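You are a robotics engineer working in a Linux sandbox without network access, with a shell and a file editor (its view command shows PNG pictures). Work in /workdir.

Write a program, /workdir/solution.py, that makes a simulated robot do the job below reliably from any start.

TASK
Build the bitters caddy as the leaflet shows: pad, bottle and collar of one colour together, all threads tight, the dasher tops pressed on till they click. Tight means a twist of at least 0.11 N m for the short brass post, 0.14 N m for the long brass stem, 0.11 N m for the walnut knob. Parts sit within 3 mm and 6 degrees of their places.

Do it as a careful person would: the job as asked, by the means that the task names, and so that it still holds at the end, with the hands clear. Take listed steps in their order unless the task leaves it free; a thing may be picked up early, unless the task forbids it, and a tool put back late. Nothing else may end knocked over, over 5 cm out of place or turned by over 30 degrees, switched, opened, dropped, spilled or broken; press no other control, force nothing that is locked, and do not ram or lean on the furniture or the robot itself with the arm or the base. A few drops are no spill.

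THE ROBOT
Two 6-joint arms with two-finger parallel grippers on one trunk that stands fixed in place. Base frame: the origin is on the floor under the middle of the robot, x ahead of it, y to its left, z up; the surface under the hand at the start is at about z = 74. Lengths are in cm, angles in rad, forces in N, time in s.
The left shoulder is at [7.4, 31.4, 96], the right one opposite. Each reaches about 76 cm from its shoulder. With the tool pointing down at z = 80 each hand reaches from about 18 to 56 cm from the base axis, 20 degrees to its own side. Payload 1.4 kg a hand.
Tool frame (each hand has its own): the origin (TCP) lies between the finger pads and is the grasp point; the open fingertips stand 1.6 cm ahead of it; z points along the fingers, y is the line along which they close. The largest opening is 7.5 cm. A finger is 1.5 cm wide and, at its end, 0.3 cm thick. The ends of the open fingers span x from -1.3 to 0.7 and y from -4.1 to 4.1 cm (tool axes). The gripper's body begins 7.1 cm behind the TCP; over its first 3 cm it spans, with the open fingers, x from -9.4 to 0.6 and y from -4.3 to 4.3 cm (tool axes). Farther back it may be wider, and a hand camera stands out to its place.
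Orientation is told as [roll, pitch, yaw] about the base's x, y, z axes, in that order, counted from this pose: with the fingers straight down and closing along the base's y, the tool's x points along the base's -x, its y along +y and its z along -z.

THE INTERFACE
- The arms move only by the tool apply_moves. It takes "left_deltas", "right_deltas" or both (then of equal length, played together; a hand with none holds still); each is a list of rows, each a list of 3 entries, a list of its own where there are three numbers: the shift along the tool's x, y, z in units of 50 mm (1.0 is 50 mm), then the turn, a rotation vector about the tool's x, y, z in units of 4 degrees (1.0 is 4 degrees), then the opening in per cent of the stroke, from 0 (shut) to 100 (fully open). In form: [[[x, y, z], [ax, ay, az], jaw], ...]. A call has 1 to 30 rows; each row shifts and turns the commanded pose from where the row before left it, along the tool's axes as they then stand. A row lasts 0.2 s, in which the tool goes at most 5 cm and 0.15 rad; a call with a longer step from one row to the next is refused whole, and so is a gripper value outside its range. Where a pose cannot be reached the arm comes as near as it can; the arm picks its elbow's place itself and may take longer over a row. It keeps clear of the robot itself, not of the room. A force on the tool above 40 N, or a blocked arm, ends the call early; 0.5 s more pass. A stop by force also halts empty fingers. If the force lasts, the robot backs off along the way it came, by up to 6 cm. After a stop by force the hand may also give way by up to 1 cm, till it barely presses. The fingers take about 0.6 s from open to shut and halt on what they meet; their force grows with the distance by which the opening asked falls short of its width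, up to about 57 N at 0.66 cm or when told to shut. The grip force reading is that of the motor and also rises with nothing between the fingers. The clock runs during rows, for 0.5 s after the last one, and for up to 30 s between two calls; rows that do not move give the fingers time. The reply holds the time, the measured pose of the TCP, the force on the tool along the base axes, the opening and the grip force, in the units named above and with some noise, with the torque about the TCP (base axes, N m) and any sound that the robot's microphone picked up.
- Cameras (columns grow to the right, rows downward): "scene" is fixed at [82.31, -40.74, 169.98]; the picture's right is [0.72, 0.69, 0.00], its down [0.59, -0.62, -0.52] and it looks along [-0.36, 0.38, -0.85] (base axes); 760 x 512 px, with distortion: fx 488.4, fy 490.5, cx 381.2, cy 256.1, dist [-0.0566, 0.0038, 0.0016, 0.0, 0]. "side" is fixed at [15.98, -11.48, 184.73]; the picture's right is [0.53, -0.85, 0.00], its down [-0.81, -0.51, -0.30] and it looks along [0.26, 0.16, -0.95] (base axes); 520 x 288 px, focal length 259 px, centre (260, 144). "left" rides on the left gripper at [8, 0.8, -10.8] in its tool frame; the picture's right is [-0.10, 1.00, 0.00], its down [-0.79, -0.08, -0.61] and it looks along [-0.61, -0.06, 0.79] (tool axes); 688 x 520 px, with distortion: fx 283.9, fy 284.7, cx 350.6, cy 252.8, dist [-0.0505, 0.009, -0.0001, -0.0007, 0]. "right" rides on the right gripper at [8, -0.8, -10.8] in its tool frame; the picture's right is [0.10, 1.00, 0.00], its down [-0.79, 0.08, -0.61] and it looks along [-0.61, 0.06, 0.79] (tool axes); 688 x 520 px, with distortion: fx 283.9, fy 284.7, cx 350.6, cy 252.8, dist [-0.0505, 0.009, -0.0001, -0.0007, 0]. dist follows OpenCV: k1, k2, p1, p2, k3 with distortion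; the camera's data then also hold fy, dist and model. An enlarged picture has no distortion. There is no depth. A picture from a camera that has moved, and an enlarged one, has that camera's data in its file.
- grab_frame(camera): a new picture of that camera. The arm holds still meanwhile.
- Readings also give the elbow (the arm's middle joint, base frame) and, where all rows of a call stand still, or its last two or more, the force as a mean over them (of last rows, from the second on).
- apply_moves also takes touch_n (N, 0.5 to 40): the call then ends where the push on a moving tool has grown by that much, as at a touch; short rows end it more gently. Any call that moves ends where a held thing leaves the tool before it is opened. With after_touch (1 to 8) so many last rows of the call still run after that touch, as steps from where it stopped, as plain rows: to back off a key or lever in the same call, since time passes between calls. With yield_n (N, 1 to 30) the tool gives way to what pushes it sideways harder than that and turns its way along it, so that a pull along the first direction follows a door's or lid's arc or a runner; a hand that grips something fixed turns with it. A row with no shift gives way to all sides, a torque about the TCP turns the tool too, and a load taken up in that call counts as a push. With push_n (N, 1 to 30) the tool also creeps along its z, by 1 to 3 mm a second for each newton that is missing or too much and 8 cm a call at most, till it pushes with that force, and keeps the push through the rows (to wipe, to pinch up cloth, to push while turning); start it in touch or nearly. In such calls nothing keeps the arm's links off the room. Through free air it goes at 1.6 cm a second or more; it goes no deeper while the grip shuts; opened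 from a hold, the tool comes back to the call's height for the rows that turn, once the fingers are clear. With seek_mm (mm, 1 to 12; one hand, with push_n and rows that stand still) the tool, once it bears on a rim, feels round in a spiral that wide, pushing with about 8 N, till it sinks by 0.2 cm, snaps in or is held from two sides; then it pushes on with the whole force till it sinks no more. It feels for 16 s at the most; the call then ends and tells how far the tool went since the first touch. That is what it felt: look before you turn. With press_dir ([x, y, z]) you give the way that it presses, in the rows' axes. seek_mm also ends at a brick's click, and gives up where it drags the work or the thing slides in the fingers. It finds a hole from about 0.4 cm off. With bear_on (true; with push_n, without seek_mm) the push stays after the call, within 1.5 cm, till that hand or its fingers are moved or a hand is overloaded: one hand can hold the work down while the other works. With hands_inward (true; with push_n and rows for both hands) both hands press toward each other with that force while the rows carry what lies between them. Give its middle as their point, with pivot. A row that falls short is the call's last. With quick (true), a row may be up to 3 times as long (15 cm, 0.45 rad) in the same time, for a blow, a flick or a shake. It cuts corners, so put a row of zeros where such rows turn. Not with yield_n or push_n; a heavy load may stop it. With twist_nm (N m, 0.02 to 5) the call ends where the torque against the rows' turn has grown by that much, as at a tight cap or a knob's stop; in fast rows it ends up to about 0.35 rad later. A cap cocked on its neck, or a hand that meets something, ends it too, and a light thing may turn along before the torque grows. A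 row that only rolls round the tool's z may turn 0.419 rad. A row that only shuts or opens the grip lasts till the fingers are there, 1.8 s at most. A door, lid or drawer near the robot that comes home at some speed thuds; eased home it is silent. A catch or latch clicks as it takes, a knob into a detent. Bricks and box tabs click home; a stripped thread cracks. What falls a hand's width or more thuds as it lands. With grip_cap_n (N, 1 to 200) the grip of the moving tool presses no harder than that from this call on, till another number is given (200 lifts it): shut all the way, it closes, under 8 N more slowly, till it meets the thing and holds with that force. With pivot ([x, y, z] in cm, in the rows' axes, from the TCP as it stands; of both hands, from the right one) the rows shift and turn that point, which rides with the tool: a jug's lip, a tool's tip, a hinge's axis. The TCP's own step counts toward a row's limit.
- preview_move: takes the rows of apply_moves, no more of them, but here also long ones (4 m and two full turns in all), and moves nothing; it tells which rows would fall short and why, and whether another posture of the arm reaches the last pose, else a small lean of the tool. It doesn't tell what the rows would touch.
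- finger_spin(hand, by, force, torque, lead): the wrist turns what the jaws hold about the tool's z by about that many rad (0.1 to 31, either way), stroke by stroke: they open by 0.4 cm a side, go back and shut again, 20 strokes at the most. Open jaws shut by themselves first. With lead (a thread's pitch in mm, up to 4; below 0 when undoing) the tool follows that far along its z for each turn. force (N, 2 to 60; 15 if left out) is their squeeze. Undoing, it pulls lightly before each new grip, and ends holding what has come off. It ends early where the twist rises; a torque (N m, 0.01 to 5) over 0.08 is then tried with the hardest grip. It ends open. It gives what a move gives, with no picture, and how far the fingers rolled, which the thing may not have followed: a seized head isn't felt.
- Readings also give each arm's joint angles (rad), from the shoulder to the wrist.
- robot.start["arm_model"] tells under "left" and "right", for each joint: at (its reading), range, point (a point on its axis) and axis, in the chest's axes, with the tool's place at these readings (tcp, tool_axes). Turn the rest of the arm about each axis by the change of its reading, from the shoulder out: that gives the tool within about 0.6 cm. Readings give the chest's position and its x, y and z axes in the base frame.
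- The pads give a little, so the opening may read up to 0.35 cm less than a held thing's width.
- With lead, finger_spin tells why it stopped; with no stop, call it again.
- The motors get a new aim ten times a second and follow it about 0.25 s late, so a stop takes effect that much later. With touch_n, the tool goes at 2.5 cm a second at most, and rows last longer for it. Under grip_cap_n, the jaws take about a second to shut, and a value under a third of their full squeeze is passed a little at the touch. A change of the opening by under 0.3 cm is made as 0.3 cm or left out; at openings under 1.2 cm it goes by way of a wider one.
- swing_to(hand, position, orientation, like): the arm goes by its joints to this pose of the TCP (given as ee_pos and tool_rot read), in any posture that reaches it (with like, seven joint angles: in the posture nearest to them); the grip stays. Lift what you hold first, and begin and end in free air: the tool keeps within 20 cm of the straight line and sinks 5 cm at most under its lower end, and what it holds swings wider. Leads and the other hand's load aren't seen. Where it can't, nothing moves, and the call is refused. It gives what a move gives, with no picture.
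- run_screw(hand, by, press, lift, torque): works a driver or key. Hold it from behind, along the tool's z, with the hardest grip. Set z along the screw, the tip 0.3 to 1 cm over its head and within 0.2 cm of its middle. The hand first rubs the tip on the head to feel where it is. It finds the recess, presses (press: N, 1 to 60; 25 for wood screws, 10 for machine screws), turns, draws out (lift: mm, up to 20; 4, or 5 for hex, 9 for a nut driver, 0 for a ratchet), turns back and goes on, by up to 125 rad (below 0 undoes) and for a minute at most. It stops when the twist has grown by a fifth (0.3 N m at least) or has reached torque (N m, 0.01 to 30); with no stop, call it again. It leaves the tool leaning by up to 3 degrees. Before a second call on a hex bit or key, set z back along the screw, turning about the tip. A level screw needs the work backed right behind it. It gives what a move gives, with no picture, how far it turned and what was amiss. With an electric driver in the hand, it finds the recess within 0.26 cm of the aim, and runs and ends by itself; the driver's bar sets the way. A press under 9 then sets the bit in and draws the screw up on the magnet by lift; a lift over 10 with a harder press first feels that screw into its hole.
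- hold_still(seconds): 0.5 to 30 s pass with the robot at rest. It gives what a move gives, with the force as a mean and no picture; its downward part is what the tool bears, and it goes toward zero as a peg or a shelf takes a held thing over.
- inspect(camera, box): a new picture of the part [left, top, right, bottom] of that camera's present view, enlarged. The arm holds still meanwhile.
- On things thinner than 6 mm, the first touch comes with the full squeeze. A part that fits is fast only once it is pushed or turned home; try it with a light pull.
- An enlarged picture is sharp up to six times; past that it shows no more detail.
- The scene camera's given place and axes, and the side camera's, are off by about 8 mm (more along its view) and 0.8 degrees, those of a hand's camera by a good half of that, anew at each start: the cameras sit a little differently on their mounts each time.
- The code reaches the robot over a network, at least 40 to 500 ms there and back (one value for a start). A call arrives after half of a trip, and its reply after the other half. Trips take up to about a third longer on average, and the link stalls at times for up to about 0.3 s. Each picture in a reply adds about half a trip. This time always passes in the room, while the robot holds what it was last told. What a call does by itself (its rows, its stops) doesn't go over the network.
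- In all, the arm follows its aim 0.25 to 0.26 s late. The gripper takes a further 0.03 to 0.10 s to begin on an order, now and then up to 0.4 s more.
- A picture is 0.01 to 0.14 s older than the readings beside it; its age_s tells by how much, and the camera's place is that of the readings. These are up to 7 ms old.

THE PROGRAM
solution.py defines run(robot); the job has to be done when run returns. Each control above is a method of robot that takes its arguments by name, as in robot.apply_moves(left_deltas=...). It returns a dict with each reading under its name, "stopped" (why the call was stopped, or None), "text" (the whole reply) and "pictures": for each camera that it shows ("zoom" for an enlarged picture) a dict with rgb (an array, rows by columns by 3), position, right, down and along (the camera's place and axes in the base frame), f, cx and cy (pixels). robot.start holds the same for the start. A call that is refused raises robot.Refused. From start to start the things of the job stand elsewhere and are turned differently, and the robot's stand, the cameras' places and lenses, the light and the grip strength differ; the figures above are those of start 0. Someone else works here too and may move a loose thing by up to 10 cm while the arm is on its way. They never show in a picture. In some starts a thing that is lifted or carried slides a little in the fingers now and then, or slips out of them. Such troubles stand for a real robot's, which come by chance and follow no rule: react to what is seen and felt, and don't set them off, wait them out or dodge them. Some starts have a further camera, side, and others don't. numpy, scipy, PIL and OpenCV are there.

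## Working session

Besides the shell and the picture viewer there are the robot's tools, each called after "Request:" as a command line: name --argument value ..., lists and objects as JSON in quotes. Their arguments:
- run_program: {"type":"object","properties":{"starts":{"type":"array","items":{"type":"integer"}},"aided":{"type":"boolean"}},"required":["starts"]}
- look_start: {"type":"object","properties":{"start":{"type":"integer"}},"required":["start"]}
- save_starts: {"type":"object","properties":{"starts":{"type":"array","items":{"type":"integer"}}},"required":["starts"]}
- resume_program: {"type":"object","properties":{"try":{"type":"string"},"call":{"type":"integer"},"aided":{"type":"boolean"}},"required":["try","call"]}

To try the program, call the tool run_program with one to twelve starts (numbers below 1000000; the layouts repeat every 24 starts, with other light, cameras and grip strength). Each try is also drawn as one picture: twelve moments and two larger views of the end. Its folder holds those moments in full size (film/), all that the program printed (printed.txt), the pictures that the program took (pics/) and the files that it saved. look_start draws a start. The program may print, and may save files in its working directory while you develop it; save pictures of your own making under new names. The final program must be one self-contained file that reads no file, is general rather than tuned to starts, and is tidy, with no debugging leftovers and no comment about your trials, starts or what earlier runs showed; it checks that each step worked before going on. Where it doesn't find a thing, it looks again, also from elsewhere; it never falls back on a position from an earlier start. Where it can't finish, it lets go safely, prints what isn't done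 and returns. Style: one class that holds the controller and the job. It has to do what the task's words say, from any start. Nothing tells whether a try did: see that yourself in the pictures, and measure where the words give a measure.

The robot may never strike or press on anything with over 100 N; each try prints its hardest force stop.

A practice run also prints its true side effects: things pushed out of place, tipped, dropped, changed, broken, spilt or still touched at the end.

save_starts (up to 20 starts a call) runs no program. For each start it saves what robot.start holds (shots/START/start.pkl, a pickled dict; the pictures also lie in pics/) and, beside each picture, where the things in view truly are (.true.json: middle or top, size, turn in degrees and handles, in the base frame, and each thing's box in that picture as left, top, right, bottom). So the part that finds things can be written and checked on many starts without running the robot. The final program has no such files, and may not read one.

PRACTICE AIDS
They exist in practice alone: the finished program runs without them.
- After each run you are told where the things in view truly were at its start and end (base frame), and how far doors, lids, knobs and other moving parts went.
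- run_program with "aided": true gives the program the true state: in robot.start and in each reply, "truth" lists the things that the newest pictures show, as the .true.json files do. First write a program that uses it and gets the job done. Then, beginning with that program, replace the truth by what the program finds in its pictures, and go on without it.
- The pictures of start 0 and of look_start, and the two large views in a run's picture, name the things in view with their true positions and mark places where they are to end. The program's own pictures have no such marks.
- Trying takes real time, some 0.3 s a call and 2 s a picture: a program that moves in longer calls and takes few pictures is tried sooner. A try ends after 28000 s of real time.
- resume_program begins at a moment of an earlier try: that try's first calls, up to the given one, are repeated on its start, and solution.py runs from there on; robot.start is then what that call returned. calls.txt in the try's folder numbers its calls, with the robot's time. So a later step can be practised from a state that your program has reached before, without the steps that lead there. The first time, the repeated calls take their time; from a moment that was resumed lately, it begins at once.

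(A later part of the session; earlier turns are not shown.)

```bash
cd /workdir; cat src/10_geometry.py src/20_models.py
```

```text
"""Builds the bitters caddy with two soft arms, guided by their hand cameras.

Lengths are in cm, angles in rad, and a pose is a 4 x 4 matrix. Every part is a solid model whose
edges are fitted to the pictures. The same models tell what hides what, and what would touch what.
"""
import itertools
from functools import lru_cache
from types import SimpleNamespace as Record

import cv2
import numpy as np
from numpy.linalg import inv, norm
from scipy.optimize import least_squares
from scipy.spatial import ConvexHull
from scipy.spatial.transform import Rotation

X, Y, Z = np.eye(3)
LEVEL = np.array([X, Y])
QUARTERS, HEADINGS = np.arange(4) * np.pi / 2, np.arange(24) * np.pi / 12
FINGERS_DOWN = np.diag([-1.0, 1.0, -1.0, 1.0])


def pose(at=(0, 0, 0), turn=(0, 0, 0)):
    """The pose, or poses, with this origin and rotation vector."""
    at, turn = np.broadcast_arrays(np.array(at, float), np.array(turn, float))
    result = np.tile(np.eye(4), at.shape[:-1] + (1, 1))
    result[..., :3, 3] = at
    result[..., :3, :3] = Rotation.from_rotvec(turn.reshape(-1, 3).copy()).as_matrix().reshape(at.shape + (3,))
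    return result


def spin(axis, angles):
    return pose(turn=np.multiply.outer(angles, axis))


def moved(frame, points):
    return np.asarray(points, float) @ frame[..., :3, :3].swapaxes(-1, -2) + frame[..., None, :3, 3]


def difference(start, end):
    """Shift and rotation vector, along the outer axes, that lead from one pose to another."""
    turn = end[..., :3, :3] @ start[..., :3, :3].swapaxes(-1, -2)
    shift = end[..., :3, 3] - start[..., :3, 3]
    return np.concatenate([shift, Rotation.from_matrix(turn.reshape(-1, 3, 3)).as_rotvec().reshape(shift.shape)], -1)


def stepped(start, steps):
    """The poses that these differences lead to."""
    return pose(start[:3, 3] + steps[..., :3], steps[..., 3:]) @ pose(-start[:3, 3]) @ start


def grid(*axes):
    return np.array(list(itertools.product(*axes)), float)


def lathe(*profile, at=(0, 0), sides=48):
    """Corners of a convex round piece, from its (radius, height) pairs."""
    angles = np.arange(sides) * 2 * np.pi / sides
    return np.array([(at[0] + r * np.cos(a), at[1] + r * np.sin(a), z) for r, z in profile for a in angles])


def along_edges(starts, ends, count):
    """Evenly spread points on a set of edges, and the edges' directions there."""
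    lengths = norm(ends - starts, axis=1)
    total = np.cumsum(lengths)
    marks = (np.arange(count) + 0.5) * total[-1] / count
    which = np.searchsorted(total, marks)
    ways = (ends - starts)[which] / lengths[which, None]
    return ends[which] - ways * (total[which] - marks)[:, None], ways


def solid(pieces, holes=()):
    """A model made of convex pieces less convex holes, each given by its corners."""
    planes, edges = [], []
    for number, corners in enumerate([*pieces, *holes]):
        hull = ConvexHull(corners)
        planes.append(np.unique(hull.equations.round(6), axis=0))
        face, corner = np.nonzero(hull.neighbors > np.arange(len(hull.neighbors))[:, None])
        found = np.stack([corners[hull.simplices[face, corner - 1]], corners[hull.simplices[face, corner - 2]],
                          hull.equations[face, :3], hull.equations[hull.neighbors[face, corner], :3]], 1)
        flatness = (found[:, 2] * found[:, 3]).sum(1)
        edges.append(found[flatness < (0.99999 if number < len(pieces) else 0.8)])
    skin = np.vstack(edges[:len(pieces)])
    cloud = np.vstack([along_edges(skin[:, 0], skin[:, 1], 233)[0], *(p[::1 + len(p) // 24] for p in pieces)])
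    middle = (cloud.min(0) + cloud.max(0)) / 2
    return Record(pieces=planes[:len(pieces)], holes=planes[len(pieces):], edges=np.vstack(edges), cloud=cloud,
                  middle=middle, radius=norm(cloud - middle, axis=1).max(), height=cloud[:, 2].max())


def on_its_side(shape):
    """The pose of a round shape that lies with its middle over the origin and its top along x."""
    return pose(shape.cloud[:, 0].max() * Z, Y * np.pi / 2) @ pose(-shape.middle)


def lies(frame):
    return frame[2, 2] < 0.6


def hidden(shape, points, eye):
    """Which points the shape hides from the eye, all in the shape's own frame."""
    def inside(planes, margin):
        depth = points @ planes[:, :3].T + planes[:, 3] + margin
        rate = (eye - points) @ planes[:, :3].T + 1e-12
        return (np.where(rate < 0, -depth / rate, 0).max(1).clip(0), np.where(rate > 0, -depth / rate, 1).min(1))

    gaps = [inside(planes, -0.02) for planes in shape.holes]
    result = np.zeros(len(points), bool)
    for planes in shape.pieces:
        enter, leave = inside(planes, 0.015)
        blocked = enter < leave
        for begin, end in gaps:
            blocked &= (begin > enter) | (end < leave)
        result |= blocked
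    return result


def outside(shape, points):
    """About how far the points lie outside the shape, leaving its holes out of account."""
    return np.min([(points @ planes[:, :3].T + planes[:, 3]).max(-1) for planes in shape.pieces], 0)


def project(shot, points):
    local = (points - shot.pose[:3, 3]) @ shot.pose[:3, :3]
    return local[..., :2] / local[..., 2:].clip(0.1) * shot.focus + shot.centre


def in_view(shot, points, covers):
    """Which points lie within the picture with nothing before them."""
    pixels = project(shot, points)
    seen = ((pixels > 4) & (pixels < np.array(shot.image.shape[1::-1]) - 5)).all(1)
    for cover in covers:
        local = moved(inv(cover.pose), np.vstack([points, shot.pose[:3, 3]]))
        rays = (local[:-1] - local[-1]) / norm(local[:-1] - local[-1], axis=1, keepdims=True)
        near = seen & (norm(np.cross(rays, cover.shape.middle - local[-1]), axis=1) < cover.shape.radius)
        if near.any():
            seen[near] = ~hidden(cover.shape, local[:-1][near], local[-1])
    return seen


def peaks(scores, places, apart):
    """The indices of the highest scores whose places lie apart, best first."""
    left = np.ones(len(scores), bool)
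    while left.any():
        best = np.where(left, scores, -np.inf).argmax()
        left &= norm(places - places[best], axis=1) > apart
        yield best


def surest(findings):
    """The best of some pairs of a pose and how well a picture bears it out."""
    return max(findings, key=lambda finding: finding[1])


def sample(image, pixels):
    pixels = np.asarray(pixels, np.float32).reshape(len(pixels), -1, 2)
    return cv2.remap(image, pixels, None, cv2.INTER_LINEAR, borderMode=cv2.BORDER_CONSTANT)


def kinematics(chain, joints):
    """The tool's pose and Jacobian for one or many sets of joint angles."""
    angles = (np.asarray(joints) - chain.rest)[..., None, None]
    links = np.eye(4) + np.sin(angles) * chain.twists + (1 - np.cos(angles)) * (chain.twists @ chain.twists)
    frames = list(itertools.accumulate(np.moveaxis(links, -3, 0), np.matmul, initial=chain.foot))
    tool = frames[-1] @ chain.tool
    lines = np.stack(frames[1:], -3)[..., :3, :] @ chain.lines
    sweep = np.cross(lines[..., 0], tool[..., None, :3, 3] - lines[..., 1])
    return tool, np.concatenate([sweep, lines[..., 0]], -1).swapaxes(-1, -2)


def joints_for(chain, tools, joints, limits=(-9, 9)):
    """Joint angles for one or many tool poses, found from a guess, and whether they get there."""
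    scale = np.array([1, 1, 1, 15, 15, 15])
    for _ in range(25):
        now, jacobian = kinematics(chain, joints)
        miss, jacobian = difference(now, tools) * scale, jacobian * scale[:, None]
        if abs(miss).max() < 1e-4:
            break
        step = np.linalg.solve(jacobian.swapaxes(-1, -2) @ jacobian + 0.3 * np.eye(6),
                               jacobian.swapaxes(-1, -2) @ miss[..., None])[..., 0]
        joints = np.clip(joints + step / np.maximum(1, abs(step).max(-1, keepdims=True) / 0.4), *limits)
    return joints, norm(miss, axis=-1) < 0.02


def aimed(point, heading, lean, spot):
    """Tool poses that bring a spot of the tool to a point, leaning outward along a heading."""
    return pose(point) @ spin(Z, heading) @ spin(-Y, lean) @ FINGERS_DOWN @ pose(-np.asarray(spot))


TABLE, TRAY = 74.0, 74.5
WORK = np.array([31.0, 1.0])  # where the base is built on
LOOKOUTS = [(30, -22), (44, -22), (58, -22), (58, -42), (44, -42), (30, -40),
            (30, 28), (44, 28), (57, 28), (57, 49), (44, 49), (30, 47)]
POCKETS = {"blue": (-4.1, 4.1), "green": (4.1, 4.1), "red": (4.1, -4.1), "orange": (-4.1, -4.1)}
HUES = {"blue": (220, 25, 0.4), "green": (135, 35, 0.27), "red": (347, 17, 0.43), "orange": (24, 12, 0.6),
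        "brass": (45, 15, 0.35)}
SHAPES = {
    "base": solid([grid([-7.5, 7.5], [-7.5, 7.5], [0.25, 2]), lathe((0.4, 2), (0.4, 2.62), (0.3, 2.8))],
                  [lathe((1.89, 1.22), (2.07, 2), at=at) for at in POCKETS.values()]),
    "plate": solid([grid([-7, 7], [-7, 7], [0, 0.4]), lathe((1.18, 0.4), (1.18, 1.8))],
                   [lathe((0.44, 0), (0.44, 1.8))] + [lathe((2.13, 0), (2.13, 0.4), at=at) for at in POCKETS.values()]),
    "post": solid([lathe((0.94, 0), (0.94, 3.6)), lathe((0.4, 3.6), (0.4, 6.02), (0.3, 6.2))]),
    "stem": solid([lathe((0.95, 0), (0.95, 7)), lathe((0.4, 7), (0.4, 7.62), (0.3, 7.8))]),
    "knob": solid([lathe((1.6, 0), *((0.9 + 0.7 * np.cos(a), 1.9 + 0.7 * np.sin(a))
                                     for a in np.linspace(0, np.pi / 2, 7)))]),
    "bottle": solid([lathe((1.99, 0), (1.99, 6.8), (1.3, 8.4)), lathe((0.9, 8.4), (0.9, 10.8))],
                    [lathe((0.54, 8.5), (0.54, 10.8))]),
    "collar": solid([lathe((1.64, 0), (1.64, 1.1))], [lathe((1.06, 0), (1.06, 1.1))]),
    "dasher": solid([lathe((1.25, 0), (1.25, 1.18)), lathe((1.25, 1.18), (1.25, 1.49), (0.4, 1.9)),
                     lathe((0.4, 1.9), (0.25, 3))]),
}
# For each kind of part: the height on its axis where it is held, its width there, and the squeeze in N; how far above
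# its seat it is lined up, meets its host, and rests once slipped on; and the share of its edges that pictures show.
KINDS = {kind: Record(**dict(zip(("hold", "width", "squeeze", "hovers", "meets", "rests", "clear"), values)))
         for kind, values in {"plate": (1.25, 2.36, 60, 8, 2.6, 0, 0.85),
                              "bottle": (9.6, 1.8, 50, 2.8, 0.78, 0, 0.55),
                              "stem": (5.6, 1.9, 45, 3, 0.8, 0.37, 0.8),
                              "collar": (0.8, 3.28, 25, 4.8, 2.6, 0, 0.75),
                              "knob": (1.1, 3.2, 30, 4.2, 0.8, 0.75, 0.95),
                              "post": (2.6, 1.87, 35, 3, 0.8, 0.37, 0.75),
                              "dasher": (0.95, 2.5, 200, 3.6, 1.18, 0.3, 0.7)}.items()}
# For each thread: the twist in N m that counts as tight, and a squeeze at which the fingers slip soon after it.
THREADS = {"post": (0.11, 200), "stem": (0.14, 200), "knob": (0.11, 30)}
STEEPEST, ASKEW = 0.7, -0.84  # the hand's greatest lean over the table, and its lean against a part to be stood up
PITCH = 0.125
TRUNK = Record(pose=np.eye(4), shape=solid([grid([-15, 16], [-45, 45], [82, 87.5])] + [
    lathe((5.5, 87), (5.5, 106), at=(7.4, y), sides=12) for y in (31.4, -31.4)]))  # a shelf and two shoulders
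RIMS = Record(pose=np.eye(4), shape=solid([grid([37, 70], [-70, 70], [TABLE, TABLE + 1.5])]))  # where trays may be
PAD = np.array([0.05, 0, 1.1])  # the spot between the fingertips that holds things


@lru_cache(maxsize=None)
def hand_shape(width, tips_only=False):
    """The gripper in its tool frame, at this opening."""
    def level(z, thick):
        return grid([0.65, max(-0.465 - 0.92 * (1.6 - z), -7.5)], [width / 2, width / 2 + thick], [z])

    def pair(*levels):
        return [np.vstack(levels) * [1, side, 1] for side in (1, -1)]

    if tips_only:
        return solid(pair(level(1.6, 0.27), level(0.2, 0.522)))
    fingers = pair(level(1.6, 0.27), level(-1.1, 0.755)) + pair(level(-1.1, 0.755), level(-4, 2), level(-7.1, 2.5))
    body = np.vstack([grid([0.65], [-4.3, 4.3], [-7.1, -26]), grid([-9.7], [-4.3, 4.3], [-5.3, -26])])
    camera = np.vstack([grid([6.5, 10], [-2.5, 2.5], [-9.2, -13.5]), grid([0], [-1.5, 1.5], [-13, -16])])
    shape = solid([*fingers, body, camera])
    shape.without_camera = Record(pieces=shape.pieces[:-1], holes=[], middle=shape.middle, radius=shape.radius)
    return shape


JOINTS = [0, 1, 3, 4, 5, 6]
PLAY = np.array([5, 12, 12, 9, 4, 7]) * 1e-3          # how far friction lets each joint lag behind its aim
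SHAKE = np.array([3, 13, -10, 5, 7, 7]) * 1e-3        # a to and fro of the aims that just overcomes that friction
STIFFNESS = np.array([80, 80, 80, 25, 10, 10]) * 100  # N cm per rad
STROKE = 7.5
```

```bash
cd /workdir; cat src/40_sight.py
```

```text
    # ---- Sight ----

    @staticmethod
    def camera_pose(picture):
        axes = np.column_stack([picture["right"], picture["down"], picture["along"]])
        return pose(picture["position"], Rotation.from_matrix(axes).as_rotvec())

    def look(self, arm, points, margin):
        """An enlarged picture of these points, with a margin in cm, from the hand's camera."""
        lens = Record(pose=self.tool(arm) @ arm.mount, focus=arm.lens["f"], centre=[arm.lens["cx"], arm.lens["cy"]])
        pixels = project(lens, points)
        border = margin * lens.focus / norm(points.mean(0) - lens.pose[:3, 3])
        half = np.array(arm.size) * np.clip(((np.ptp(pixels, axis=0) / 2 + border) / arm.size).max(), 1 / 12, 0.5)
        middle = np.clip((pixels.min(0) + pixels.max(0)) / 2, half, arm.size - half)
        box = np.r_[middle - half, middle + half].round().astype(int).tolist()
        picture = self.robot.inspect(camera=arm.name, box=box)["pictures"]["zoom"]
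        arm.joints = joints_for(arm.read, self.camera_pose(picture) @ inv(arm.read_mount), arm.joints)[0]
        return Record(pose=self.tool(arm) @ arm.mount, focus=picture["f"], rgb=picture["rgb"], arm=arm,
                      centre=np.array([picture["cx"], picture["cy"]]) - 0.5, fields={},
                      image=cv2.GaussianBlur(picture["rgb"].astype(np.float32), (0, 0), 0.8),
                      hand=Record(shape=hand_shape(round(arm.width, 1)).without_camera, pose=self.tool(arm)))

    @staticmethod
    def tinted(shot, colour, richness=1.0):
        """One where the picture has this colour (or everywhere, for no colour), and zero elsewhere."""
        if colour is None:
            return np.ones(shot.image.shape[:2], np.float32)
        hue, spread, saturation = HUES[colour]
        hsv = cv2.cvtColor(shot.image / 255, cv2.COLOR_RGB2HSV)
        return np.float32((abs((hsv[..., 0] - hue + 180) % 360 - 180) < spread)
                          & (hsv[..., 1] > richness * saturation) & (hsv[..., 2] > 0.1))

    def outline(self, shot, shape, frame, count, covers=()):
        """Points on the edges of a shape, or a group, that the picture should show, their pixels and normals."""
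        if hasattr(shape, "members"):
            group = [Record(shape=part.shape, pose=frame @ part.place) for part in shape.members]
            return [np.vstack(column) for column in zip(*(
                self.outline(shot, one.shape, one.pose, int(count * min(one.shape.radius / 8, 1)),
                             [other for other in [*covers, *group] if other is not one]) for one in group))]
        eye = moved(inv(frame), [shot.pose[:3, 3]])[0]
        starts, ends, one, other = shape.edges.transpose(1, 0, 2)
        facing = ((eye - starts) * one).sum(1) > 0, ((eye - starts) * other).sum(1) > 0
        shown = (facing[0] != facing[1]) | ((one * other).sum(1) < 0.93) & (facing[0] | (len(shape.holes) > 0))
        points, ways = along_edges(starts[shown], ends[shown], count)
        seen = ~hidden(shape, points, eye)
        points, ways = moved(frame, points[seen]), ways[seen] @ frame[:3, :3].T
        pixels, seen = project(shot, points), in_view(shot, points, covers)
        normals = (project(shot, points + 0.01 * ways) - pixels)[:, ::-1] * [1, -1]
        return points[seen], pixels[seen], normals[seen] / norm(normals[seen], axis=1, keepdims=True)

    def scan(self, shot, shape, frame, shifts, step, covers=()):
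        """How well the shape's outline matches the picture's edges at each of these shifts."""
        points, _, normals = self.outline(shot, shape, frame, 200, covers)
        if len(points) < 20:
            return np.zeros(len(shifts))
        blur = max(1, round(0.6 * step * shot.focus / norm(frame[:3, 3] - shot.pose[:3, 3])))
        if blur not in shot.fields:
            smooth = cv2.GaussianBlur(shot.image, (0, 0), blur)
            slopes = (cv2.Scharr(smooth, -1, 1, 0) + 1j * cv2.Scharr(smooth, -1, 0, 1)) * blur / 32
            field = (slopes ** 2).sum(2) / ((abs(slopes) ** 2).sum(2) + 30)
            shot.fields[blur] = np.dstack([field.real, field.imag]).astype(np.float32)
        doubled = (normals @ [1, 1j]) ** 2
        found = sample(shot.fields[blur], project(shot, points + shifts[:, None]))
        return (found[..., 0] @ doubled.real + found[..., 1] @ doubled.imag) / len(points)

    @staticmethod
    def edge_offsets(shot, pixels, normals, reach):
        """How far along each normal the likeliest edge lies, and how clear it is."""
        steps = np.arange(-reach - 1, reach + 1.01, 0.5)
        lines, sideways = pixels[:, None] + steps[:, None] * normals[:, None], (normals[:, ::-1] * [1, -1])[:, None]
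        levels = np.mean([sample(shot.image, lines + side * sideways) for side in (-3, -1.5, 0, 1.5, 3)], 0)
        slopes = norm(levels[:, 2:] - levels[:, :-2], axis=2)
        before, here, after, steps = slopes[:, :-2], slopes[:, 1:-1], slopes[:, 2:], steps[2:-2]
        clear = here ** 2 / (here ** 2 + 25) * (here >= before) * (here >= after)
        best = np.arange(len(pixels)), (clear * here ** 0.3 * np.exp(-0.8 * (steps / reach) ** 2)).argmax(1)
        fine = 0.25 * (before - after)[best] / np.minimum((before - 2 * here + after)[best], -1e-6)
        return steps[best[1]] + fine.clip(-0.25, 0.25), clear[best]

    def fit(self, shot, shape, frame, doubt, covers=(), about=None, start=None, reaches=(6, 4, 2.5, 1.5)):
        """The pose at which the shape's edges lie on the picture's, and the share of them that do.

        The frame is the pose expected, and doubt its six spreads, along the axes of the frame "about".
        """
        about = pose(frame[:3, 3]) if about is None else about
        change = np.zeros(6) if start is None else difference(np.eye(4), inv(about) @ start @ inv(frame) @ about)
        firmness = np.diag(np.array(doubt, float) ** -2)
        for reach in reaches:
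            now = about @ pose(change[:3], change[3:]) @ inv(about) @ frame
            points, pixels, normals = self.outline(shot, shape, now, 500, covers)
            if len(points) < 25:
                return frame, 0
            offsets, clear = self.edge_offsets(shot, pixels, normals, reach)
            nudged = change + 1e-4 * np.eye(6)
            nudged = moved(about @ pose(nudged[:, :3], nudged[:, 3:]) @ inv(about) @ frame @ inv(now), points)
            slopes = ((project(shot, nudged) - pixels) * normals).sum(2) / 1e-4
            step = np.zeros(6)
            for softness in np.geomspace(reach, max(0.4, reach / 5), 6):
                weighted = slopes * 0.5 * clear / (1 + ((offsets - step @ slopes) / softness) ** 2)
                step = np.linalg.solve(weighted @ slopes.T + firmness, weighted @ offsets - firmness @ change)
            change += step
        share = np.mean((abs(offsets - step @ slopes) < 0.9) * clear)
        return about @ pose(change[:3], change[3:]) @ inv(about) @ frame, share

    def locate(self, shot, shape, frame, span, doubt, covers=(), about=None, plane=None):
        """Like fit, after a search up to span away: across the view, or along the two axes of a plane."""
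        step = max(span / 25, 2.5 * norm(frame[:3, 3] - shot.pose[:3, 3]) / shot.focus)
        plane = shot.pose[:3, :2].T if plane is None else plane
        shifts = grid(*[np.arange(-span, span + step / 2, step)] * 2) @ plane
        scores = self.scan(shot, shape, frame, shifts, step, covers) * (1 - 0.1 * (norm(shifts, axis=1) / span) ** 2)
        return surest(self.fit(shot, shape, frame, doubt, covers, about, pose(shifts[best]) @ frame)
                      for best in itertools.islice(peaks(scores, shifts, 2.5 * step), 3))

    def known(self, *ignored):
        return [part for part in self.parts if part.pose is not None and all(part is not one for one in ignored)]

    def compare(self, shot, part, frame, span, doubt):
        """The pose near this one at which the picture shows the part, and how surely (about 1 if plainly)."""
        covers, middle = [shot.hand, *self.known(part)], pose(moved(frame, [part.shape.middle])[0])
        starts = middle @ spin(Z, [0, 0.07, -0.07, 0.16, -0.16] if lies(frame) else [0]) @ inv(middle) @ frame
        frame, share = surest(self.locate(shot, part.shape, start, span, doubt, covers, middle, LEVEL)
                              for start in starts)
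        tinted = cv2.dilate(self.tinted(shot, part.colour), np.ones((7, 7)))

        def filled(points, unseen=0):
            points = moved(frame, points)
            points = points[in_view(shot, points, covers)]
            return sample(tinted, project(shot, points)).mean() + 0.01 if len(points) else unseen

        core = filled(part.shape.cloud * [0.8, 0.8, 1])
        if part.kind == "bottle" and lies(frame):  # its neck tells which way round it lies
            neck, beside = grid([0], [-0.5, 0, 0.5], [9, 9.7, 10.4]), grid([0], [-1.6, 1.6], [9.4, 10, 10.6])
            share *= min(0.9, core / 0.7, 2 * filled(neck, 1), 2 - 2 * filled(beside))
        elif part.colour == "brass":
            share *= min(1, core / (0.9 if lies(frame) else 0.01 if part.on else 0.5))
        else:
            share *= min(1, core / 0.3)
        return frame, share / KINDS[part.kind].clear

    def sight_caddy(self, shot, span=0.7, turns=(0,)):
        """Corrects the pose of all that is built so far, as one thing, and tells whether the picture shows it."""
        caddy = Record(members=[part for part in self.parts if part.done])
        covers = [shot.hand, *self.known(*caddy.members)]
        doubt, about = [span, span, 0.25, 0.01, 0.01, 0.05], pose(self.base.pose[:3, 3] + 5 * Z)
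        seen, share = self.fit(shot, caddy, self.base.pose, doubt, covers, about, reaches=(9, 6, 4, 2.5, 1.5))
        for turn in turns:
            if share < 0.55:
                found = self.locate(shot, caddy, self.base.pose @ spin(Z, turn), span, doubt, covers, about, LEVEL)
                seen, share = surest([(seen, share), found])
        self._sure = share
        if share > 0.3:
            shift = seen @ inv(self.base.pose)
            for part in self.known():
                part.pose = seen @ part.place if part.done else shift @ part.pose if part.on else part.pose
        return share > 0.3

    def view(self, arm, point, distance, turn=0.0, lean=0.0, lowest=TRAY + 4):
        """Takes the camera to see a point clear of the fingers, as near to this turn and lean as can be."""
        extras = grid(np.arange(8) * 0.12, [0, 0.3, 0.6], [0, 0.12, 0.24])
        spots = arm.mount[:3, 3] + np.outer(distance * (1 - extras[:, 2]), [-0.27, 0, 0.963])
        tools = aimed(point, self.bearing(arm, point) + turn * (1 - extras[:, 1]), lean + extras[:, 0], spots)
        joints, costs = self.rate(arm, tools, STROKE, self.obstacles(arm), lowest)
        costs += extras @ [3, 3, 6]
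        if np.isfinite(costs.min()):
            self.travel(arm, joints[costs.argmin()])
        return np.isfinite(costs.min())

    @staticmethod
    def bearing(arm, point):
        return np.arctan2(point[1] - arm.shoulder[1], point[0] - arm.shoulder[0])

    # ---- Calibration ----

    def sight_fingers(self, arm):
        """Finds where the camera sits on the hand from the fingertips in its picture."""
        tips = hand_shape(round(arm.width, 2), True)
        shot = self.look(arm, moved(self.tool(arm), tips.cloud), 1.3)
        starts = pose(np.outer(np.arange(-1, 1.1, 0.4), shot.pose[:3, 2])) @ shot.hand.pose
        seen, share = surest(self.locate(shot, tips, start, 1.3, [0.5] * 3 + [0.004] * 3) for start in starts)
        if share > 0.3:
            arm.mount = arm.finger_mount = inv(seen) @ shot.pose
        return share > 0.3

    def pads_in(self, shot):
        """The base's rough pose from its blue, green and red pads, or None."""
        colours = list(POCKETS)[:3]
        pads = np.array([(*POCKETS[colour], 1.4) for colour in colours])
        corners = (pads - pads.mean(0)) @ [1, 1j, 0]
        spots = {colour: [] for colour in colours}
        for colour, richness in itertools.product(colours, (1, 0.6)):
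            mask = self.tinted(shot, colour, richness).astype(np.uint8)
            _, _, stats, middles = cv2.connectedComponentsWithStats(mask)
            spots[colour] += [middles[n] for n in np.argsort(-stats[:, 4])[:7] if n and stats[n, 4] > 60]
        least, rough, chosen = 1, None, None
        for pixels in itertools.product(*spots.values()):
            rays = np.c_[(pixels - shot.centre) / shot.focus, np.ones(3)] @ shot.pose[:3, :3].T
            flat = (shot.pose[:3, 3] + rays * (TABLE + 1.4 - shot.pose[2, 3]) / rays[:, 2:]) @ [1, 1j, 0]
            ratios = (flat - flat.mean()) / corners
            misfit = ratios.std() / 0.25 + abs(abs(ratios.mean()) - 1) / 0.6
            if misfit < least:
                middle = flat.mean() - ratios.mean() * (pads.mean(0) @ [1, 1j, 0])
                least, chosen = misfit, pixels
                rough = pose([middle.real, middle.imag, TABLE], Z * np.angle(ratios.mean()))
        if rough is None:
            return None
        change = least_squares(lambda x: np.append(project(shot, moved(rough @ pose(x[:3], x[3:]), pads)) - chosen,
                                                   x[3:5] * 40), np.zeros(6)).x
        return rough @ pose(change[:3], change[3:])

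    def sight_base(self, arm, point, distance, turn, lean, margin, lowest=TRAY + 6):
        """Looks for the empty base near a point, and keeps the view for the calibration."""
        if not self.view(arm, point, distance, turn, lean, lowest):
            return False
        shot = self.look(arm, point + grid([-7, 7], [-7, 7], [0]), margin)
        rough = self.pads_in(shot)
        if rough is None:
            return False
        seen, share = self.fit(shot, SHAPES["base"], rough, [2] * 3 + [0.1] * 3, [shot.hand],
                               reaches=(14, 9, 6, 4, 2.5, 1.5))
        if share < 0.5:
            return False
        if self.base.pose is None:
            self.base.pose = seen
        elif len(arm.views) > 2 and arm.views[-1][2] == self.stands:
            self.stands += int(norm(difference(seen, self.base.pose) * [1, 1, 0, 0, 0, 15]) > 2)
        arm.views.append((arm.joints, inv(shot.pose) @ seen, self.stands))
        self.calibrate()
        return True

    def calibrate(self):
        """Fits joint offsets, foot and camera of both arms, and the base's stands, to all views of the base."""
        spreads = np.r_[0.02, 0.02, 0.02, 0.06, 0.06, 0.06, 1, 1, 1, 0.008, 0.008, 0.008, 0.06, 0.06, 0.06]

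        def model(arm, x):
            chain = Record(**vars(arm.read))
            chain.rest, chain.foot = chain.rest - x[:6], pose(x[6:9]) @ chain.foot
            return chain, pose(x[12:], x[9:12]) @ arm.finger_mount

        def stand(x):
            flat = x[30:].reshape(-1, 3)
            return pose(flat * [1, 1, 0] + TABLE * Z, flat * Z)

        def misfits(x):
            rows = [x[:30] / np.tile(spreads, 2)]
            for arm, own in zip(self.arms, (x[:15], x[15:30])):
                chain, mount = model(arm, own)
                if arm.views:
                    joints, seen, stands = map(np.array, zip(*arm.views))
                    rows.append(difference(stand(x)[stands], kinematics(chain, joints)[0] @ mount @ seen)
                                / ([0.04] * 3 + [0.003] * 3))
            return np.concatenate(rows, axis=None)

        guess = np.zeros(33 + 3 * self.stands)
        for arm in self.arms:
            for joints, seen, number in arm.views:
                seen = kinematics(arm.true, joints)[0] @ arm.mount @ seen
                guess[30 + 3 * number:33 + 3 * number] = *seen[:2, 3], np.arctan2(seen[1, 0], seen[0, 0])
        for loss, scale in (("linear", 1), ("soft_l1", 2), ("cauchy", 5)):
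            guess = least_squares(misfits, guess, loss=loss, f_scale=scale, x_scale="jac", max_nfev=25).x
        for arm, own in zip(self.arms, (guess[:15], guess[15:30])):
            arm.true, arm.mount = model(arm, own)
        self.base.pose = stand(guess)[-1]
        self._cal = Record(x=guess, fun=misfits(guess))
```

```bash
cd /workdir; cat src/55_finding.py
```

```text
    # ---- Finding the parts ----

    def likely_places(self, shot, part, lying):
        """The poses at which the part might rest in the picture, likeliest first."""
        shape = part.shape
        rests = spin(Z, np.arange(15 if part.kind == "plate" else 1) * np.pi / 30)
        if lying:
            rests = spin(Z, np.arange(32) * np.pi / 16) @ on_its_side(shape)
        tinted = cv2.blur(self.tinted(shot, part.colour), (41, 41))
        shifts, rows = grid(*[np.arange(-14, 14) / 4] * 2, [0]), [np.zeros((0, 5))]
        for tile in grid(np.arange(21, 70, 7), np.arange(-63, 71, 7), [TRAY - 0.25]):
            kept = shifts[sample(tinted, project(shot, tile + shifts + moved(rests[0], [shape.middle])))[:, 0] > 0.05]
            if len(kept):
                scores = np.array([self.scan(shot, shape, at, kept, 0.25, [shot.hand]) for at in pose(tile) @ rests])
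                rows.append(np.c_[scores.max(0), scores.argmax(0), tile + kept])
        rows = np.vstack(rows)
        for best in itertools.islice(peaks(rows[:, 0], rows[:, 2:], 1.5), 30):
            yield pose(rows[best, 2:]) @ rests[int(rows[best, 1])]

    def room_for(self, part, frame):
        """Whether the part can be at this pose, given that it may have pushed much smaller ones aside."""
        others = [other for other in self.known(part) if other.on or other.shape.radius > 0.5 * part.shape.radius]
        return self.clearance(part.shape, frame[None], others, 0)[0] > -0.2

    def sightings(self, shot, part, lying):
        """The part's likeliest resting poses that no other part takes, each with how surely the picture shows it."""
        def shown(frame):
            return self.room_for(part, frame) * in_view(shot, moved(frame, part.shape.cloud), covers).mean()

        def sighting(frame):
            frame, sure = self.compare(shot, part, frame, 1.3, [1, 1, 0.3, 0.008, 0.008, 0.1])
            return frame, sure * min(1, shown(frame) / 0.9)

        covers, end_for_end = [shot.hand, *self.known(part)], pose(part.shape.height * Z, np.pi * X)
        places = (frame for frame in self.likely_places(shot, part, lying) if shown(frame) > 0.6)
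        for frame, sure in map(sighting, itertools.islice(places, 5)):
            yield frame, sure
            if lying and sure > 0.5:
                yield sighting(frame @ end_for_end)

    def recognise(self, shots, part, least, fallen):
        """Gives a missing part the pose that the pictures show best, if they show it well enough."""
        best, may_lie = (None, least), fallen and part.kind not in ("plate", "collar")
        for lying, shot in itertools.product([False] + [True] * may_lie, shots):
            if best[1] < 0.95:
                best = surest([best, *self.sightings(shot, part, lying)])
        part.pose = best[0]

    def overview(self, at, turn):
        """A list with a wide picture of the table round a place, or an empty one if no hand can take it."""
        arm = self.left if at[1] > WORK[1] else self.right
        self.park(self.other(arm))
        point = np.r_[at, TRAY + 1]
        if not self.view(arm, point, 36, turn, 0, TRAY + 14):
            return []
        return [self.look(arm, point + grid([-9, 9], [-9, 9], [0]), 4)]

    def survey(self):
        """Looks the table over, and knows the loose parts anew by the pictures, the most telling kinds first."""
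        shots = [shot for at in LOOKOUTS for shot in self.overview(at, 0)]
        loose = [part for part in self.parts if not part.on]
        for part in loose:
            self.lose(part)
        for part in sorted(loose, key=lambda part: list(KINDS).index(part.kind)):
            self.recognise(shots, part, 0.7, part.colour == "brass")

    def search(self, part, turn, least):
        """Looks for a part outward from where it was last seen, and for what it has pushed aside."""
        places = sorted([*LOOKOUTS, (50, 3), (28, -12), (28, 14)], key=lambda at: norm(at - part.last_seen))
        around = part.last_seen + [(0, 0), (0, 9), (0, -9), (8, 0), (-8, 0)]
        for at in [*around.clip([27, -55], [60, 60]), *places]:
            shots = self.overview(at, turn)
            self.recognise(shots, part, least, True)
            if part.pose is not None:
                for other in self.known(part):
                    if not (other.on or self.room_for(other, other.pose)):
                        self.lose(other)
                        self.recognise(shots, other, 0.7, True)
                return

    def find(self, part):
        """Searches from ever more sides, and in between sorts out anew which of the loose parts is which."""
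        for turn, least in ((0, 0.85), (0.7, 0.7), (-0.7, 0.6)):
            if part.pose is None:
                self.search(part, turn, least)
            if part.pose is None:
                self.survey()
        if part.pose is None:
            raise RuntimeError(f"the {part.name} isn't to be found")

    def find_caddy(self, arm):
        """Looks for what is built so far from further off, in case it has been pushed or turned."""
        for turn in (0, 0.8, -0.8):
            point = self.base.pose[:3, 3] + 4 * Z
            if self.view(arm, point, 38, turn, 0, TABLE + 22):
                shot = self.look(arm, point + grid([-8, 8], [-8, 8], [0]), 10)
                if self.sight_caddy(shot, 11, sorted(np.arange(-7, 8) * 0.1, key=abs)):
                    return
        raise RuntimeError("the caddy isn't to be found")

    @staticmethod
    def lose(part):
        if part.pose is not None:
            part.last_seen = part.pose[:2, 3]
        part.pose, part.on, part.done, part.hemmed = None, False, False, False
```

```bash
cd /workdir; cat src/30_arm.py src/50_setup.py
```

```text
class CaddyBuilder:
    """The arms' controller, their sight, and the job."""

    def __init__(self, robot):
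        self.robot, self.reply = robot, robot.start
        self.left, self.right = self.arms = self.new_arm("left", 1), self.new_arm("right", -1)
        self.parts = []
        self.stands = 0  # how often the base has been moved
        self.base = self.new_part("base", None, None, (0, 0, 0))
        self.base.on = self.base.done = True
        self.setbacks, self.chance = 0, np.random.default_rng(0)  # setbacks in a step give other ways a chance
        self.new_part("post", "brass", self.base, (0, 0, 2))
        bottles = [self.new_part("bottle", colour, self.base, (*at, 1.22)) for colour, at in POCKETS.items()]
        plate = self.new_part("plate", None, self.base, (0, 0, 5.6))
        stem = self.new_part("stem", "brass", plate, (0, 0, 1.8))
        for bottle in bottles:
            self.new_part("collar", bottle.colour, bottle, (0, 0, 8.2))
        for bottle in bottles:
            self.new_part("dasher", None, bottle, (0, 0, 9.6))
        self.new_part("knob", None, stem, (0, 0, 7))

    def new_part(self, kind, colour, host, seat):
        """Adds a part, in the leaflet's order. Its pose is None while it isn't known where it is."""
        place = (host.place if host else np.eye(4)) @ pose(seat)
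        self.parts.append(Record(kind=kind, colour=colour, name=f"{colour or ''} {kind}".strip(), shape=SHAPES[kind],
                                 host=host, seat=pose(seat), place=place, pose=None, last_seen=WORK, missed=[],
                                 hemmed=False, on=False, done=False))
        return self.parts[-1]

    # ---- Arms ----

    def new_arm(self, name, side):
        start = self.robot.start
        model = {key: np.array(value, float) for key, value in start["arm_model"][name].items()}
        axes = model["axis"][JOINTS] / norm(model["axis"][JOINTS], axis=1, keepdims=True)
        points = model["point"][JOINTS]
        twists = np.zeros((6, 4, 4))
        twists[:, :3, :3] = np.cross(np.eye(3), axes[:, None])
        twists[:, :3, 3] = np.cross(points, axes)
        read = Record(rest=model["at"][JOINTS], twists=twists, foot=pose(start["chest position"]),
                      lines=np.stack([np.c_[axes, np.zeros(6)], np.c_[points, np.ones(6)]], -1),
                      tool=pose(model["tcp"], Rotation.from_matrix(model["tool_axes"].T).as_rotvec()))
        limits = model["range"][JOINTS].T + [[0.08], [-0.08]]
        limits[0, 2] = 0.6  # the elbow stays bent
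        picture = start["pictures"][name]
        arm = Record(name=name, side=side, read=read, true=read, limits=limits, lens=dict(picture, rgb=None),
                     size=picture["rgb"].shape[1::-1], shoulder=points[0] + start["chest position"],
                     command=self.read_pose(name), joints=read.rest, goal=read.rest, play=np.zeros(6),
                     bias=np.zeros(6), opening=STROKE, width=STROKE, held=None, adrift=False, views=[])
        arm.mount = arm.read_mount = arm.finger_mount = inv(arm.command) @ self.camera_pose(picture)
        return arm

    def read_pose(self, name):
        turn = Rotation.from_euler("xyz", self.reply[name + "_tool_rot"]).as_rotvec()
        return pose(self.reply[name + "_ee_pos"], turn) @ FINGERS_DOWN

    def note(self, reply):
        self.reply = reply
        for arm in self.arms:
            guess = np.array(reply[arm.name + "_joint angles"])[JOINTS]
            arm.joints = joints_for(arm.read, self.read_pose(arm.name), guess)[0]
            arm.width = reply[arm.name + "_grip_width"]

    @staticmethod
    def tool(arm):
        """Where the tool truly is, as far as the calibration tells."""
        return kinematics(arm.true, arm.joints)[0]

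    def reach(self, arm, tools, guess=None):
        if guess is None:
            way = tools[..., :2, 3] - arm.shoulder[:2]
            guess = np.tile([0, 0.5, 1.5, 0.9, np.pi / 2, 0], way.shape[:-1] + (1,))
            guess[..., 0] = np.arctan2(way[..., 1], way[..., 0]) * arm.read.lines[0, 2, 0]
        return joints_for(arm.true, tools, guess, arm.limits)

    def send(self, arm, aims):
        """Leads the commanded pose through these joint angles, one row each."""
        tools = [arm.command]
        for tool in kinematics(arm.read, np.array(aims))[0]:
            step = difference(tools[-1], tool)
            steps = np.linspace(0, step, 2 + int(max(norm(step[:3]) / 4.9, norm(step[3:]) / 0.145)))[1:]
            tools.extend(stepped(tools[-1], steps))
        del tools[0]
        for first in range(0, len(tools), 30):
            ends = tools[first:first + 30]
            steps = difference(np.eye(4), inv([arm.command, *ends[:-1]]) @ np.array(ends))
            rows = [[list(step[:3] / 5), list(step[3:] / np.radians(4)), 100 * arm.opening / STROKE]
                    for step in steps.round(7)]
            arm.command = ends[-1]
            self.play(arm, rows)

    def play(self, arm, rows, **options):
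        self.note(self.robot.apply_moves(**{arm.name + "_deltas": rows}, **options))
        heard = self.reply["text"].partition("heard:")[2].partition("\n")[0]
        if arm.held and arm.held.kind == "dasher" and ("snap" in heard or "click" in heard):
            arm.held.on = True
        if self.reply["stopped"] or "out of reach" in self.reply["text"]:
            arm.command, arm.goal, arm.adrift = self.read_pose(arm.name), arm.joints, True
            raise RuntimeError(self.reply["stopped"] or "the arm can't go that way")

    def follow(self, arm, path, force=(0, 0, 0), shake=None):
        """Moves along joint angles, aiming ahead by the friction's lag and by the force wanted (one, or one a row).

        With a shake, given for the first and last row, the aims go to and fro so that no joint sticks.
        """
        pushes = np.broadcast_to(force, (len(path), 3))[:, None] @ kinematics(arm.true, np.array(path))[1][:, :3]
        aims = []
        for number, (goal, push) in enumerate(zip(path, pushes[:, 0] / STIFFNESS)):
            arm.play = np.clip(arm.play + 6 * (goal - arm.goal), -PLAY, PLAY) * (shake is None)
            swing = 0 if shake is None else np.interp(number + 1, [0, len(path)], shake) * (-1) ** number
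            arm.goal = goal
            aims.append(goal + arm.play + swing * SHAKE + arm.bias + push)
        self.send(arm, aims)

    @staticmethod
    def eased(arm, corners, speed):
        """Rows of joint angles through the corners, with a soft start and end."""
        dense = np.vstack([np.linspace(a, b, 9)[:-1] for a, b in zip(corners, corners[1:])] + [corners[-1]])
        tools = kinematics(arm.read, dense)[0]
        steps = difference(tools[:-1], tools[1:])
        efforts = np.max([norm(steps[:, :3], axis=1) / 4.2, norm(steps[:, 3:], axis=1) / 0.125,
                          abs(np.diff(dense, axis=0)).max(1) / 0.16], 0)
        marks = np.r_[0, np.cumsum(efforts + 1e-9)]
        count = int(1.5 * marks[-1] / speed) + 2
        times = np.arange(1, count + 1) / count
        return np.array([np.interp((3 - 2 * times) * times ** 2 * marks[-1], marks, joint) for joint in dense.T]).T

    def line(self, arm, tool, speed=0.4, **options):
        """Moves the tool straight to a pose."""
        start = kinematics(arm.true, arm.goal)[0]
        tools = stepped(start, np.linspace(0, difference(start, tool), 7))
        corners = self.reach(arm, tools, np.tile(arm.goal, (7, 1)))[0]
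        self.follow(arm, self.eased(arm, corners, speed), **options)

    def settle(self, arm, tolerance=0.25):
        """Lets the arm come to rest on its goal in free air, and learns how far it sags there."""
        misses = []
        for number in range(8):
            self.follow(arm, [arm.goal] * 14, shake=(3.2, 0))
            arm.bias = arm.bias + (arm.goal - arm.joints) / (1.4 + 0.6 * number)
            misses.append(norm(difference(self.tool(arm), kinematics(arm.true, arm.goal)[0])[:3] * [1, 1, 0.7]))
            if misses[-1] < tolerance * 1.12 ** number:
                break
            if number > 1 and min(misses[-3:]) > 0.6:
                arm.goal, arm.bias, arm.adrift = arm.joints, np.zeros(6), True
                raise RuntimeError("something is in the hand's way")
        self.misses = misses

    def anchor(self, arm):
        """Sets the commanded pose anew, in free air, since grips and stops shift it by an unknown amount."""
        arm.command, arm.goal, arm.bias, arm.adrift = self.read_pose(arm.name), arm.joints, np.zeros(6), False
        at, turn, joints = (self.reply[arm.name + key] for key in ("_ee_pos", "_tool_rot", "_joint angles"))
        self.note(self.robot.swing_to(hand=arm.name, position=at, orientation=turn, like=joints))

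    def grip(self, arm, opening, force=200):
        arm.adrift |= arm.opening == 0
        arm.opening = min(opening, STROKE)
        self.play(arm, [[[0, 0, 0], [0, 0, 0], 100 * arm.opening / STROKE]] * 2, grip_cap_n=force)

    def clearance(self, shape, frames, things, floor=TRAY):
        """For each of the shape's poses, about its distance from the things and the floor."""
        clouds = moved(frames, shape.cloud)
        least = np.minimum(clouds[..., 2].min(1) - floor, 3)
        for thing in things:
            near = norm(clouds - moved(thing.pose, [thing.shape.middle]), axis=2).min(1) < thing.shape.radius + 6
            if near.any():
                from_thing = outside(thing.shape, moved(inv(thing.pose), clouds[near]))
                from_shape = outside(shape, moved(inv(frames[near]) @ thing.pose, thing.shape.cloud))
                least[near] = np.min([least[near], from_thing.min(1), from_shape.min(1)], 0)
        return least

    def other(self, arm):
        return self.right if arm is self.left else self.left

    def obstacles(self, arm, *ignored):
        """All that stands about, with the other hand and its load."""
        other = self.other(arm)
        if other.held:
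            other.held.pose = self.tool(other) @ other.grasp
        hand = Record(shape=hand_shape(round(other.width * 2) / 2), pose=self.tool(other))
        return [hand, TRUNK, *self.known(arm.held, *ignored)]

    def rate(self, arm, tools, opening, things, floor=TRAY):
        """Joint angles for each tool pose, and a cost: high for strain or little room, infinite where it can't be."""
        joints, reached = self.reach(arm, tools)
        costs = np.full(len(tools), np.inf)
        if reached.any():
            room = self.clearance(hand_shape(opening), tools[reached], things, floor)
            spare = np.minimum(joints - arm.limits[0], arm.limits[1] - joints)
            strain = (8 * (abs(joints[:, 2] - 1.7) - 0.65).clip(0) ** 2 + 3 * (abs(joints[:, 3]) - 1.2).clip(0) ** 2
                      + 0.5 * (joints[:, 4] - np.pi / 2) ** 2 + 0.1 * joints[:, 5] ** 2
                      + 30 * ((0.15 - spare).clip(0) ** 2).sum(1))
            costs[reached] = strain[reached] + 4 * (0.7 - room).clip(0) ** 2 + np.where(room < 0, np.inf, 0)
        return joints, costs + 0.15 * np.clip(self.setbacks - 1, 0, 4) * self.chance.random(len(tools))

    @staticmethod
    def cheapest(costs, trouble):
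        if not np.isfinite(costs).any():
            raise RuntimeError(trouble)
        return costs.argmin()

    def travel(self, arm, goal):
        """Goes to these joint angles by the lowest arch that keeps hand and load clear."""
        if arm.adrift:
            self.anchor(arm)
        things = self.obstacles(arm)
        ways = []
        for rise, fall in sorted(grid(*[[0, 0.1, 0.22, 0.4]] * 2).tolist(), key=sum):
            raised = np.clip([arm.goal, goal] + np.outer([rise, fall], [0, -1, 0, 1, 0, 0]), *arm.limits)
            path = self.eased(arm, [arm.goal, *raised, goal], 1)
            tools = kinematics(arm.true, np.vstack([arm.goal, self.eased(arm, [arm.goal, *raised, goal], 0.6)]))[0]
            room = self.clearance(hand_shape(round(arm.width * 2) / 2), tools, things)
            if arm.held:
                room = np.minimum(room, self.clearance(arm.held.shape, tools @ arm.grasp, things))
            wanted = np.minimum(2, np.min([room[end] + 0.3 * norm(tools[:, :3, 3] - tools[end, :3, 3], axis=1)
                                           for end in (0, -1)], 0) - 0.1)
            ways.append(((room - wanted).min(), path))
            if ways[-1][0] >= 0:
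                break
        if max(way[0] for way in ways) < -0.3: self.tell("  TIGHT WAY", max(way[0] for way in ways))
        self.follow(arm, max(ways, key=lambda way: way[0])[1])

    def go(self, arm, tool):
        for guess in (None, arm.goal):
            joints, reached = self.reach(arm, tool, guess)
            if reached:
                return self.travel(arm, joints)
        raise RuntimeError("the hand can't get there")

    def park(self, arm):
        joints = self.reach(arm, aimed([24, 42 * arm.side, 99], 0.6 * arm.side, 0, Z))[0]
        if abs(joints - arm.goal).max() > 0.15:
            self.travel(arm, joints)

    # ---- Getting ready ----

    def find_base(self, arm):
        self.park(self.other(arm))
        if not arm.views:
            for at, opening in (((30, 17), 4), ((30, 17), 6), ((24, 25), 3), ((35, 8), 5)):
                self.go(arm, aimed([at[0], at[1] * arm.side, 93], -0.5 * arm.side, 0, Z))
                self.grip(arm, opening)
                if self.sight_fingers(arm):
                    break
        self.grip(arm, STROKE)
        near = [] if self.base.pose is None else [self.base.pose[:2, 3]]
        for at in [*near, (47, 6), (36, 0), (52, 18), (52, -8), (38, 15), (38, -15), (60, 5)]:
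            if any(self.sight_base(arm, np.r_[at, TABLE + 2], 36, turn, 0.15, 20, TABLE + 14) for turn in (0, 0.5)):
                return
        raise RuntimeError("the base isn't to be found")

    def study_base(self, arm, views):
        """Calibrates an arm on the base from these (distance, turn, lean) views."""
        self.park(self.other(arm))
        if not arm.views or arm.views[-1][2] < self.stands:
            self.find_base(arm)
        for distance, turn, lean in views:
            self.sight_base(arm, self.base.pose[:3, 3] + 2 * Z, distance, turn, lean, 3 if len(arm.views) > 1 else 6)

    def slide_base(self, arm):
        """Pinches the wall between two pockets and slides the base to where both hands can work upright."""
        yaw = np.arctan2(self.base.pose[1, 0], self.base.pose[0, 0])
        target = pose([*WORK, TABLE], Z * (yaw - yaw % (np.pi / 2) + np.pi / 4))
        walls, headings, leans = grid(QUARTERS, [0, np.pi], np.arange(8) * 0.1).T
        holds = spin(Z, walls) @ aimed([-4.1, 0, 1.3], headings, leans, [0.35, 0, 1.6])
        things = self.obstacles(arm, self.base)
        joints, costs = self.rate(arm, pose(3 * Z) @ self.base.pose @ holds, STROKE, things)
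        costs += self.rate(arm, target @ holds, STROKE, things)[1] + 1.5 * leans
        best = self.cheapest(costs, "the hand can't get at the base")
        self.travel(arm, joints[best])
        self.settle(arm)
        if not self.sight_caddy(self.look(arm, moved(self.base.pose, self.base.shape.cloud), 1), 1.5):
            return
        self.line(arm, self.base.pose @ holds[best])
        self.grip(arm, 0)
        end = target @ holds[best]
        for _ in range(3):
            way = difference(self.tool(arm), end)[:3]
            if not 3.5 < arm.width < 4.8 or norm(way) < 1:
                break
            self.line(arm, end, 0.2, force=8 * way / norm(way))
            arm.goal = arm.joints
        self.follow(arm, [arm.goal] * 3)
        if arm.width > 3.5:
            self.base.pose = self.tool(arm) @ inv(holds[best])
        self.stands += 1
        self.grip(arm, STROKE)
        self.line(arm, pose(3 * Z) @ self.tool(arm))

    def prepare(self):
        """Finds the base, brings it near, and calibrates both arms on it."""
        self.find_base(self.left)
        for _ in range(4):
            if norm(self.base.pose[:2, 3] - WORK) < 2.5:
                break
            arm = self.left if self.base.pose[1, 3] > 0 else self.right
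            self.study_base(arm, [(28, 0.6, 0.3), (28, -0.6, 0.5)] if len(arm.views) < 3 else [])
            self.slide_base(arm)
            self.find_base(arm)
        views = [(25, 0, 0), (27, 1.3, 0), (27, -1.3, 0), (24, 0, 0.65), (24, 0.7, 0.35), (24, -0.7, 0.35)]
        for arm in self.arms:
            self.study_base(arm, views)
```

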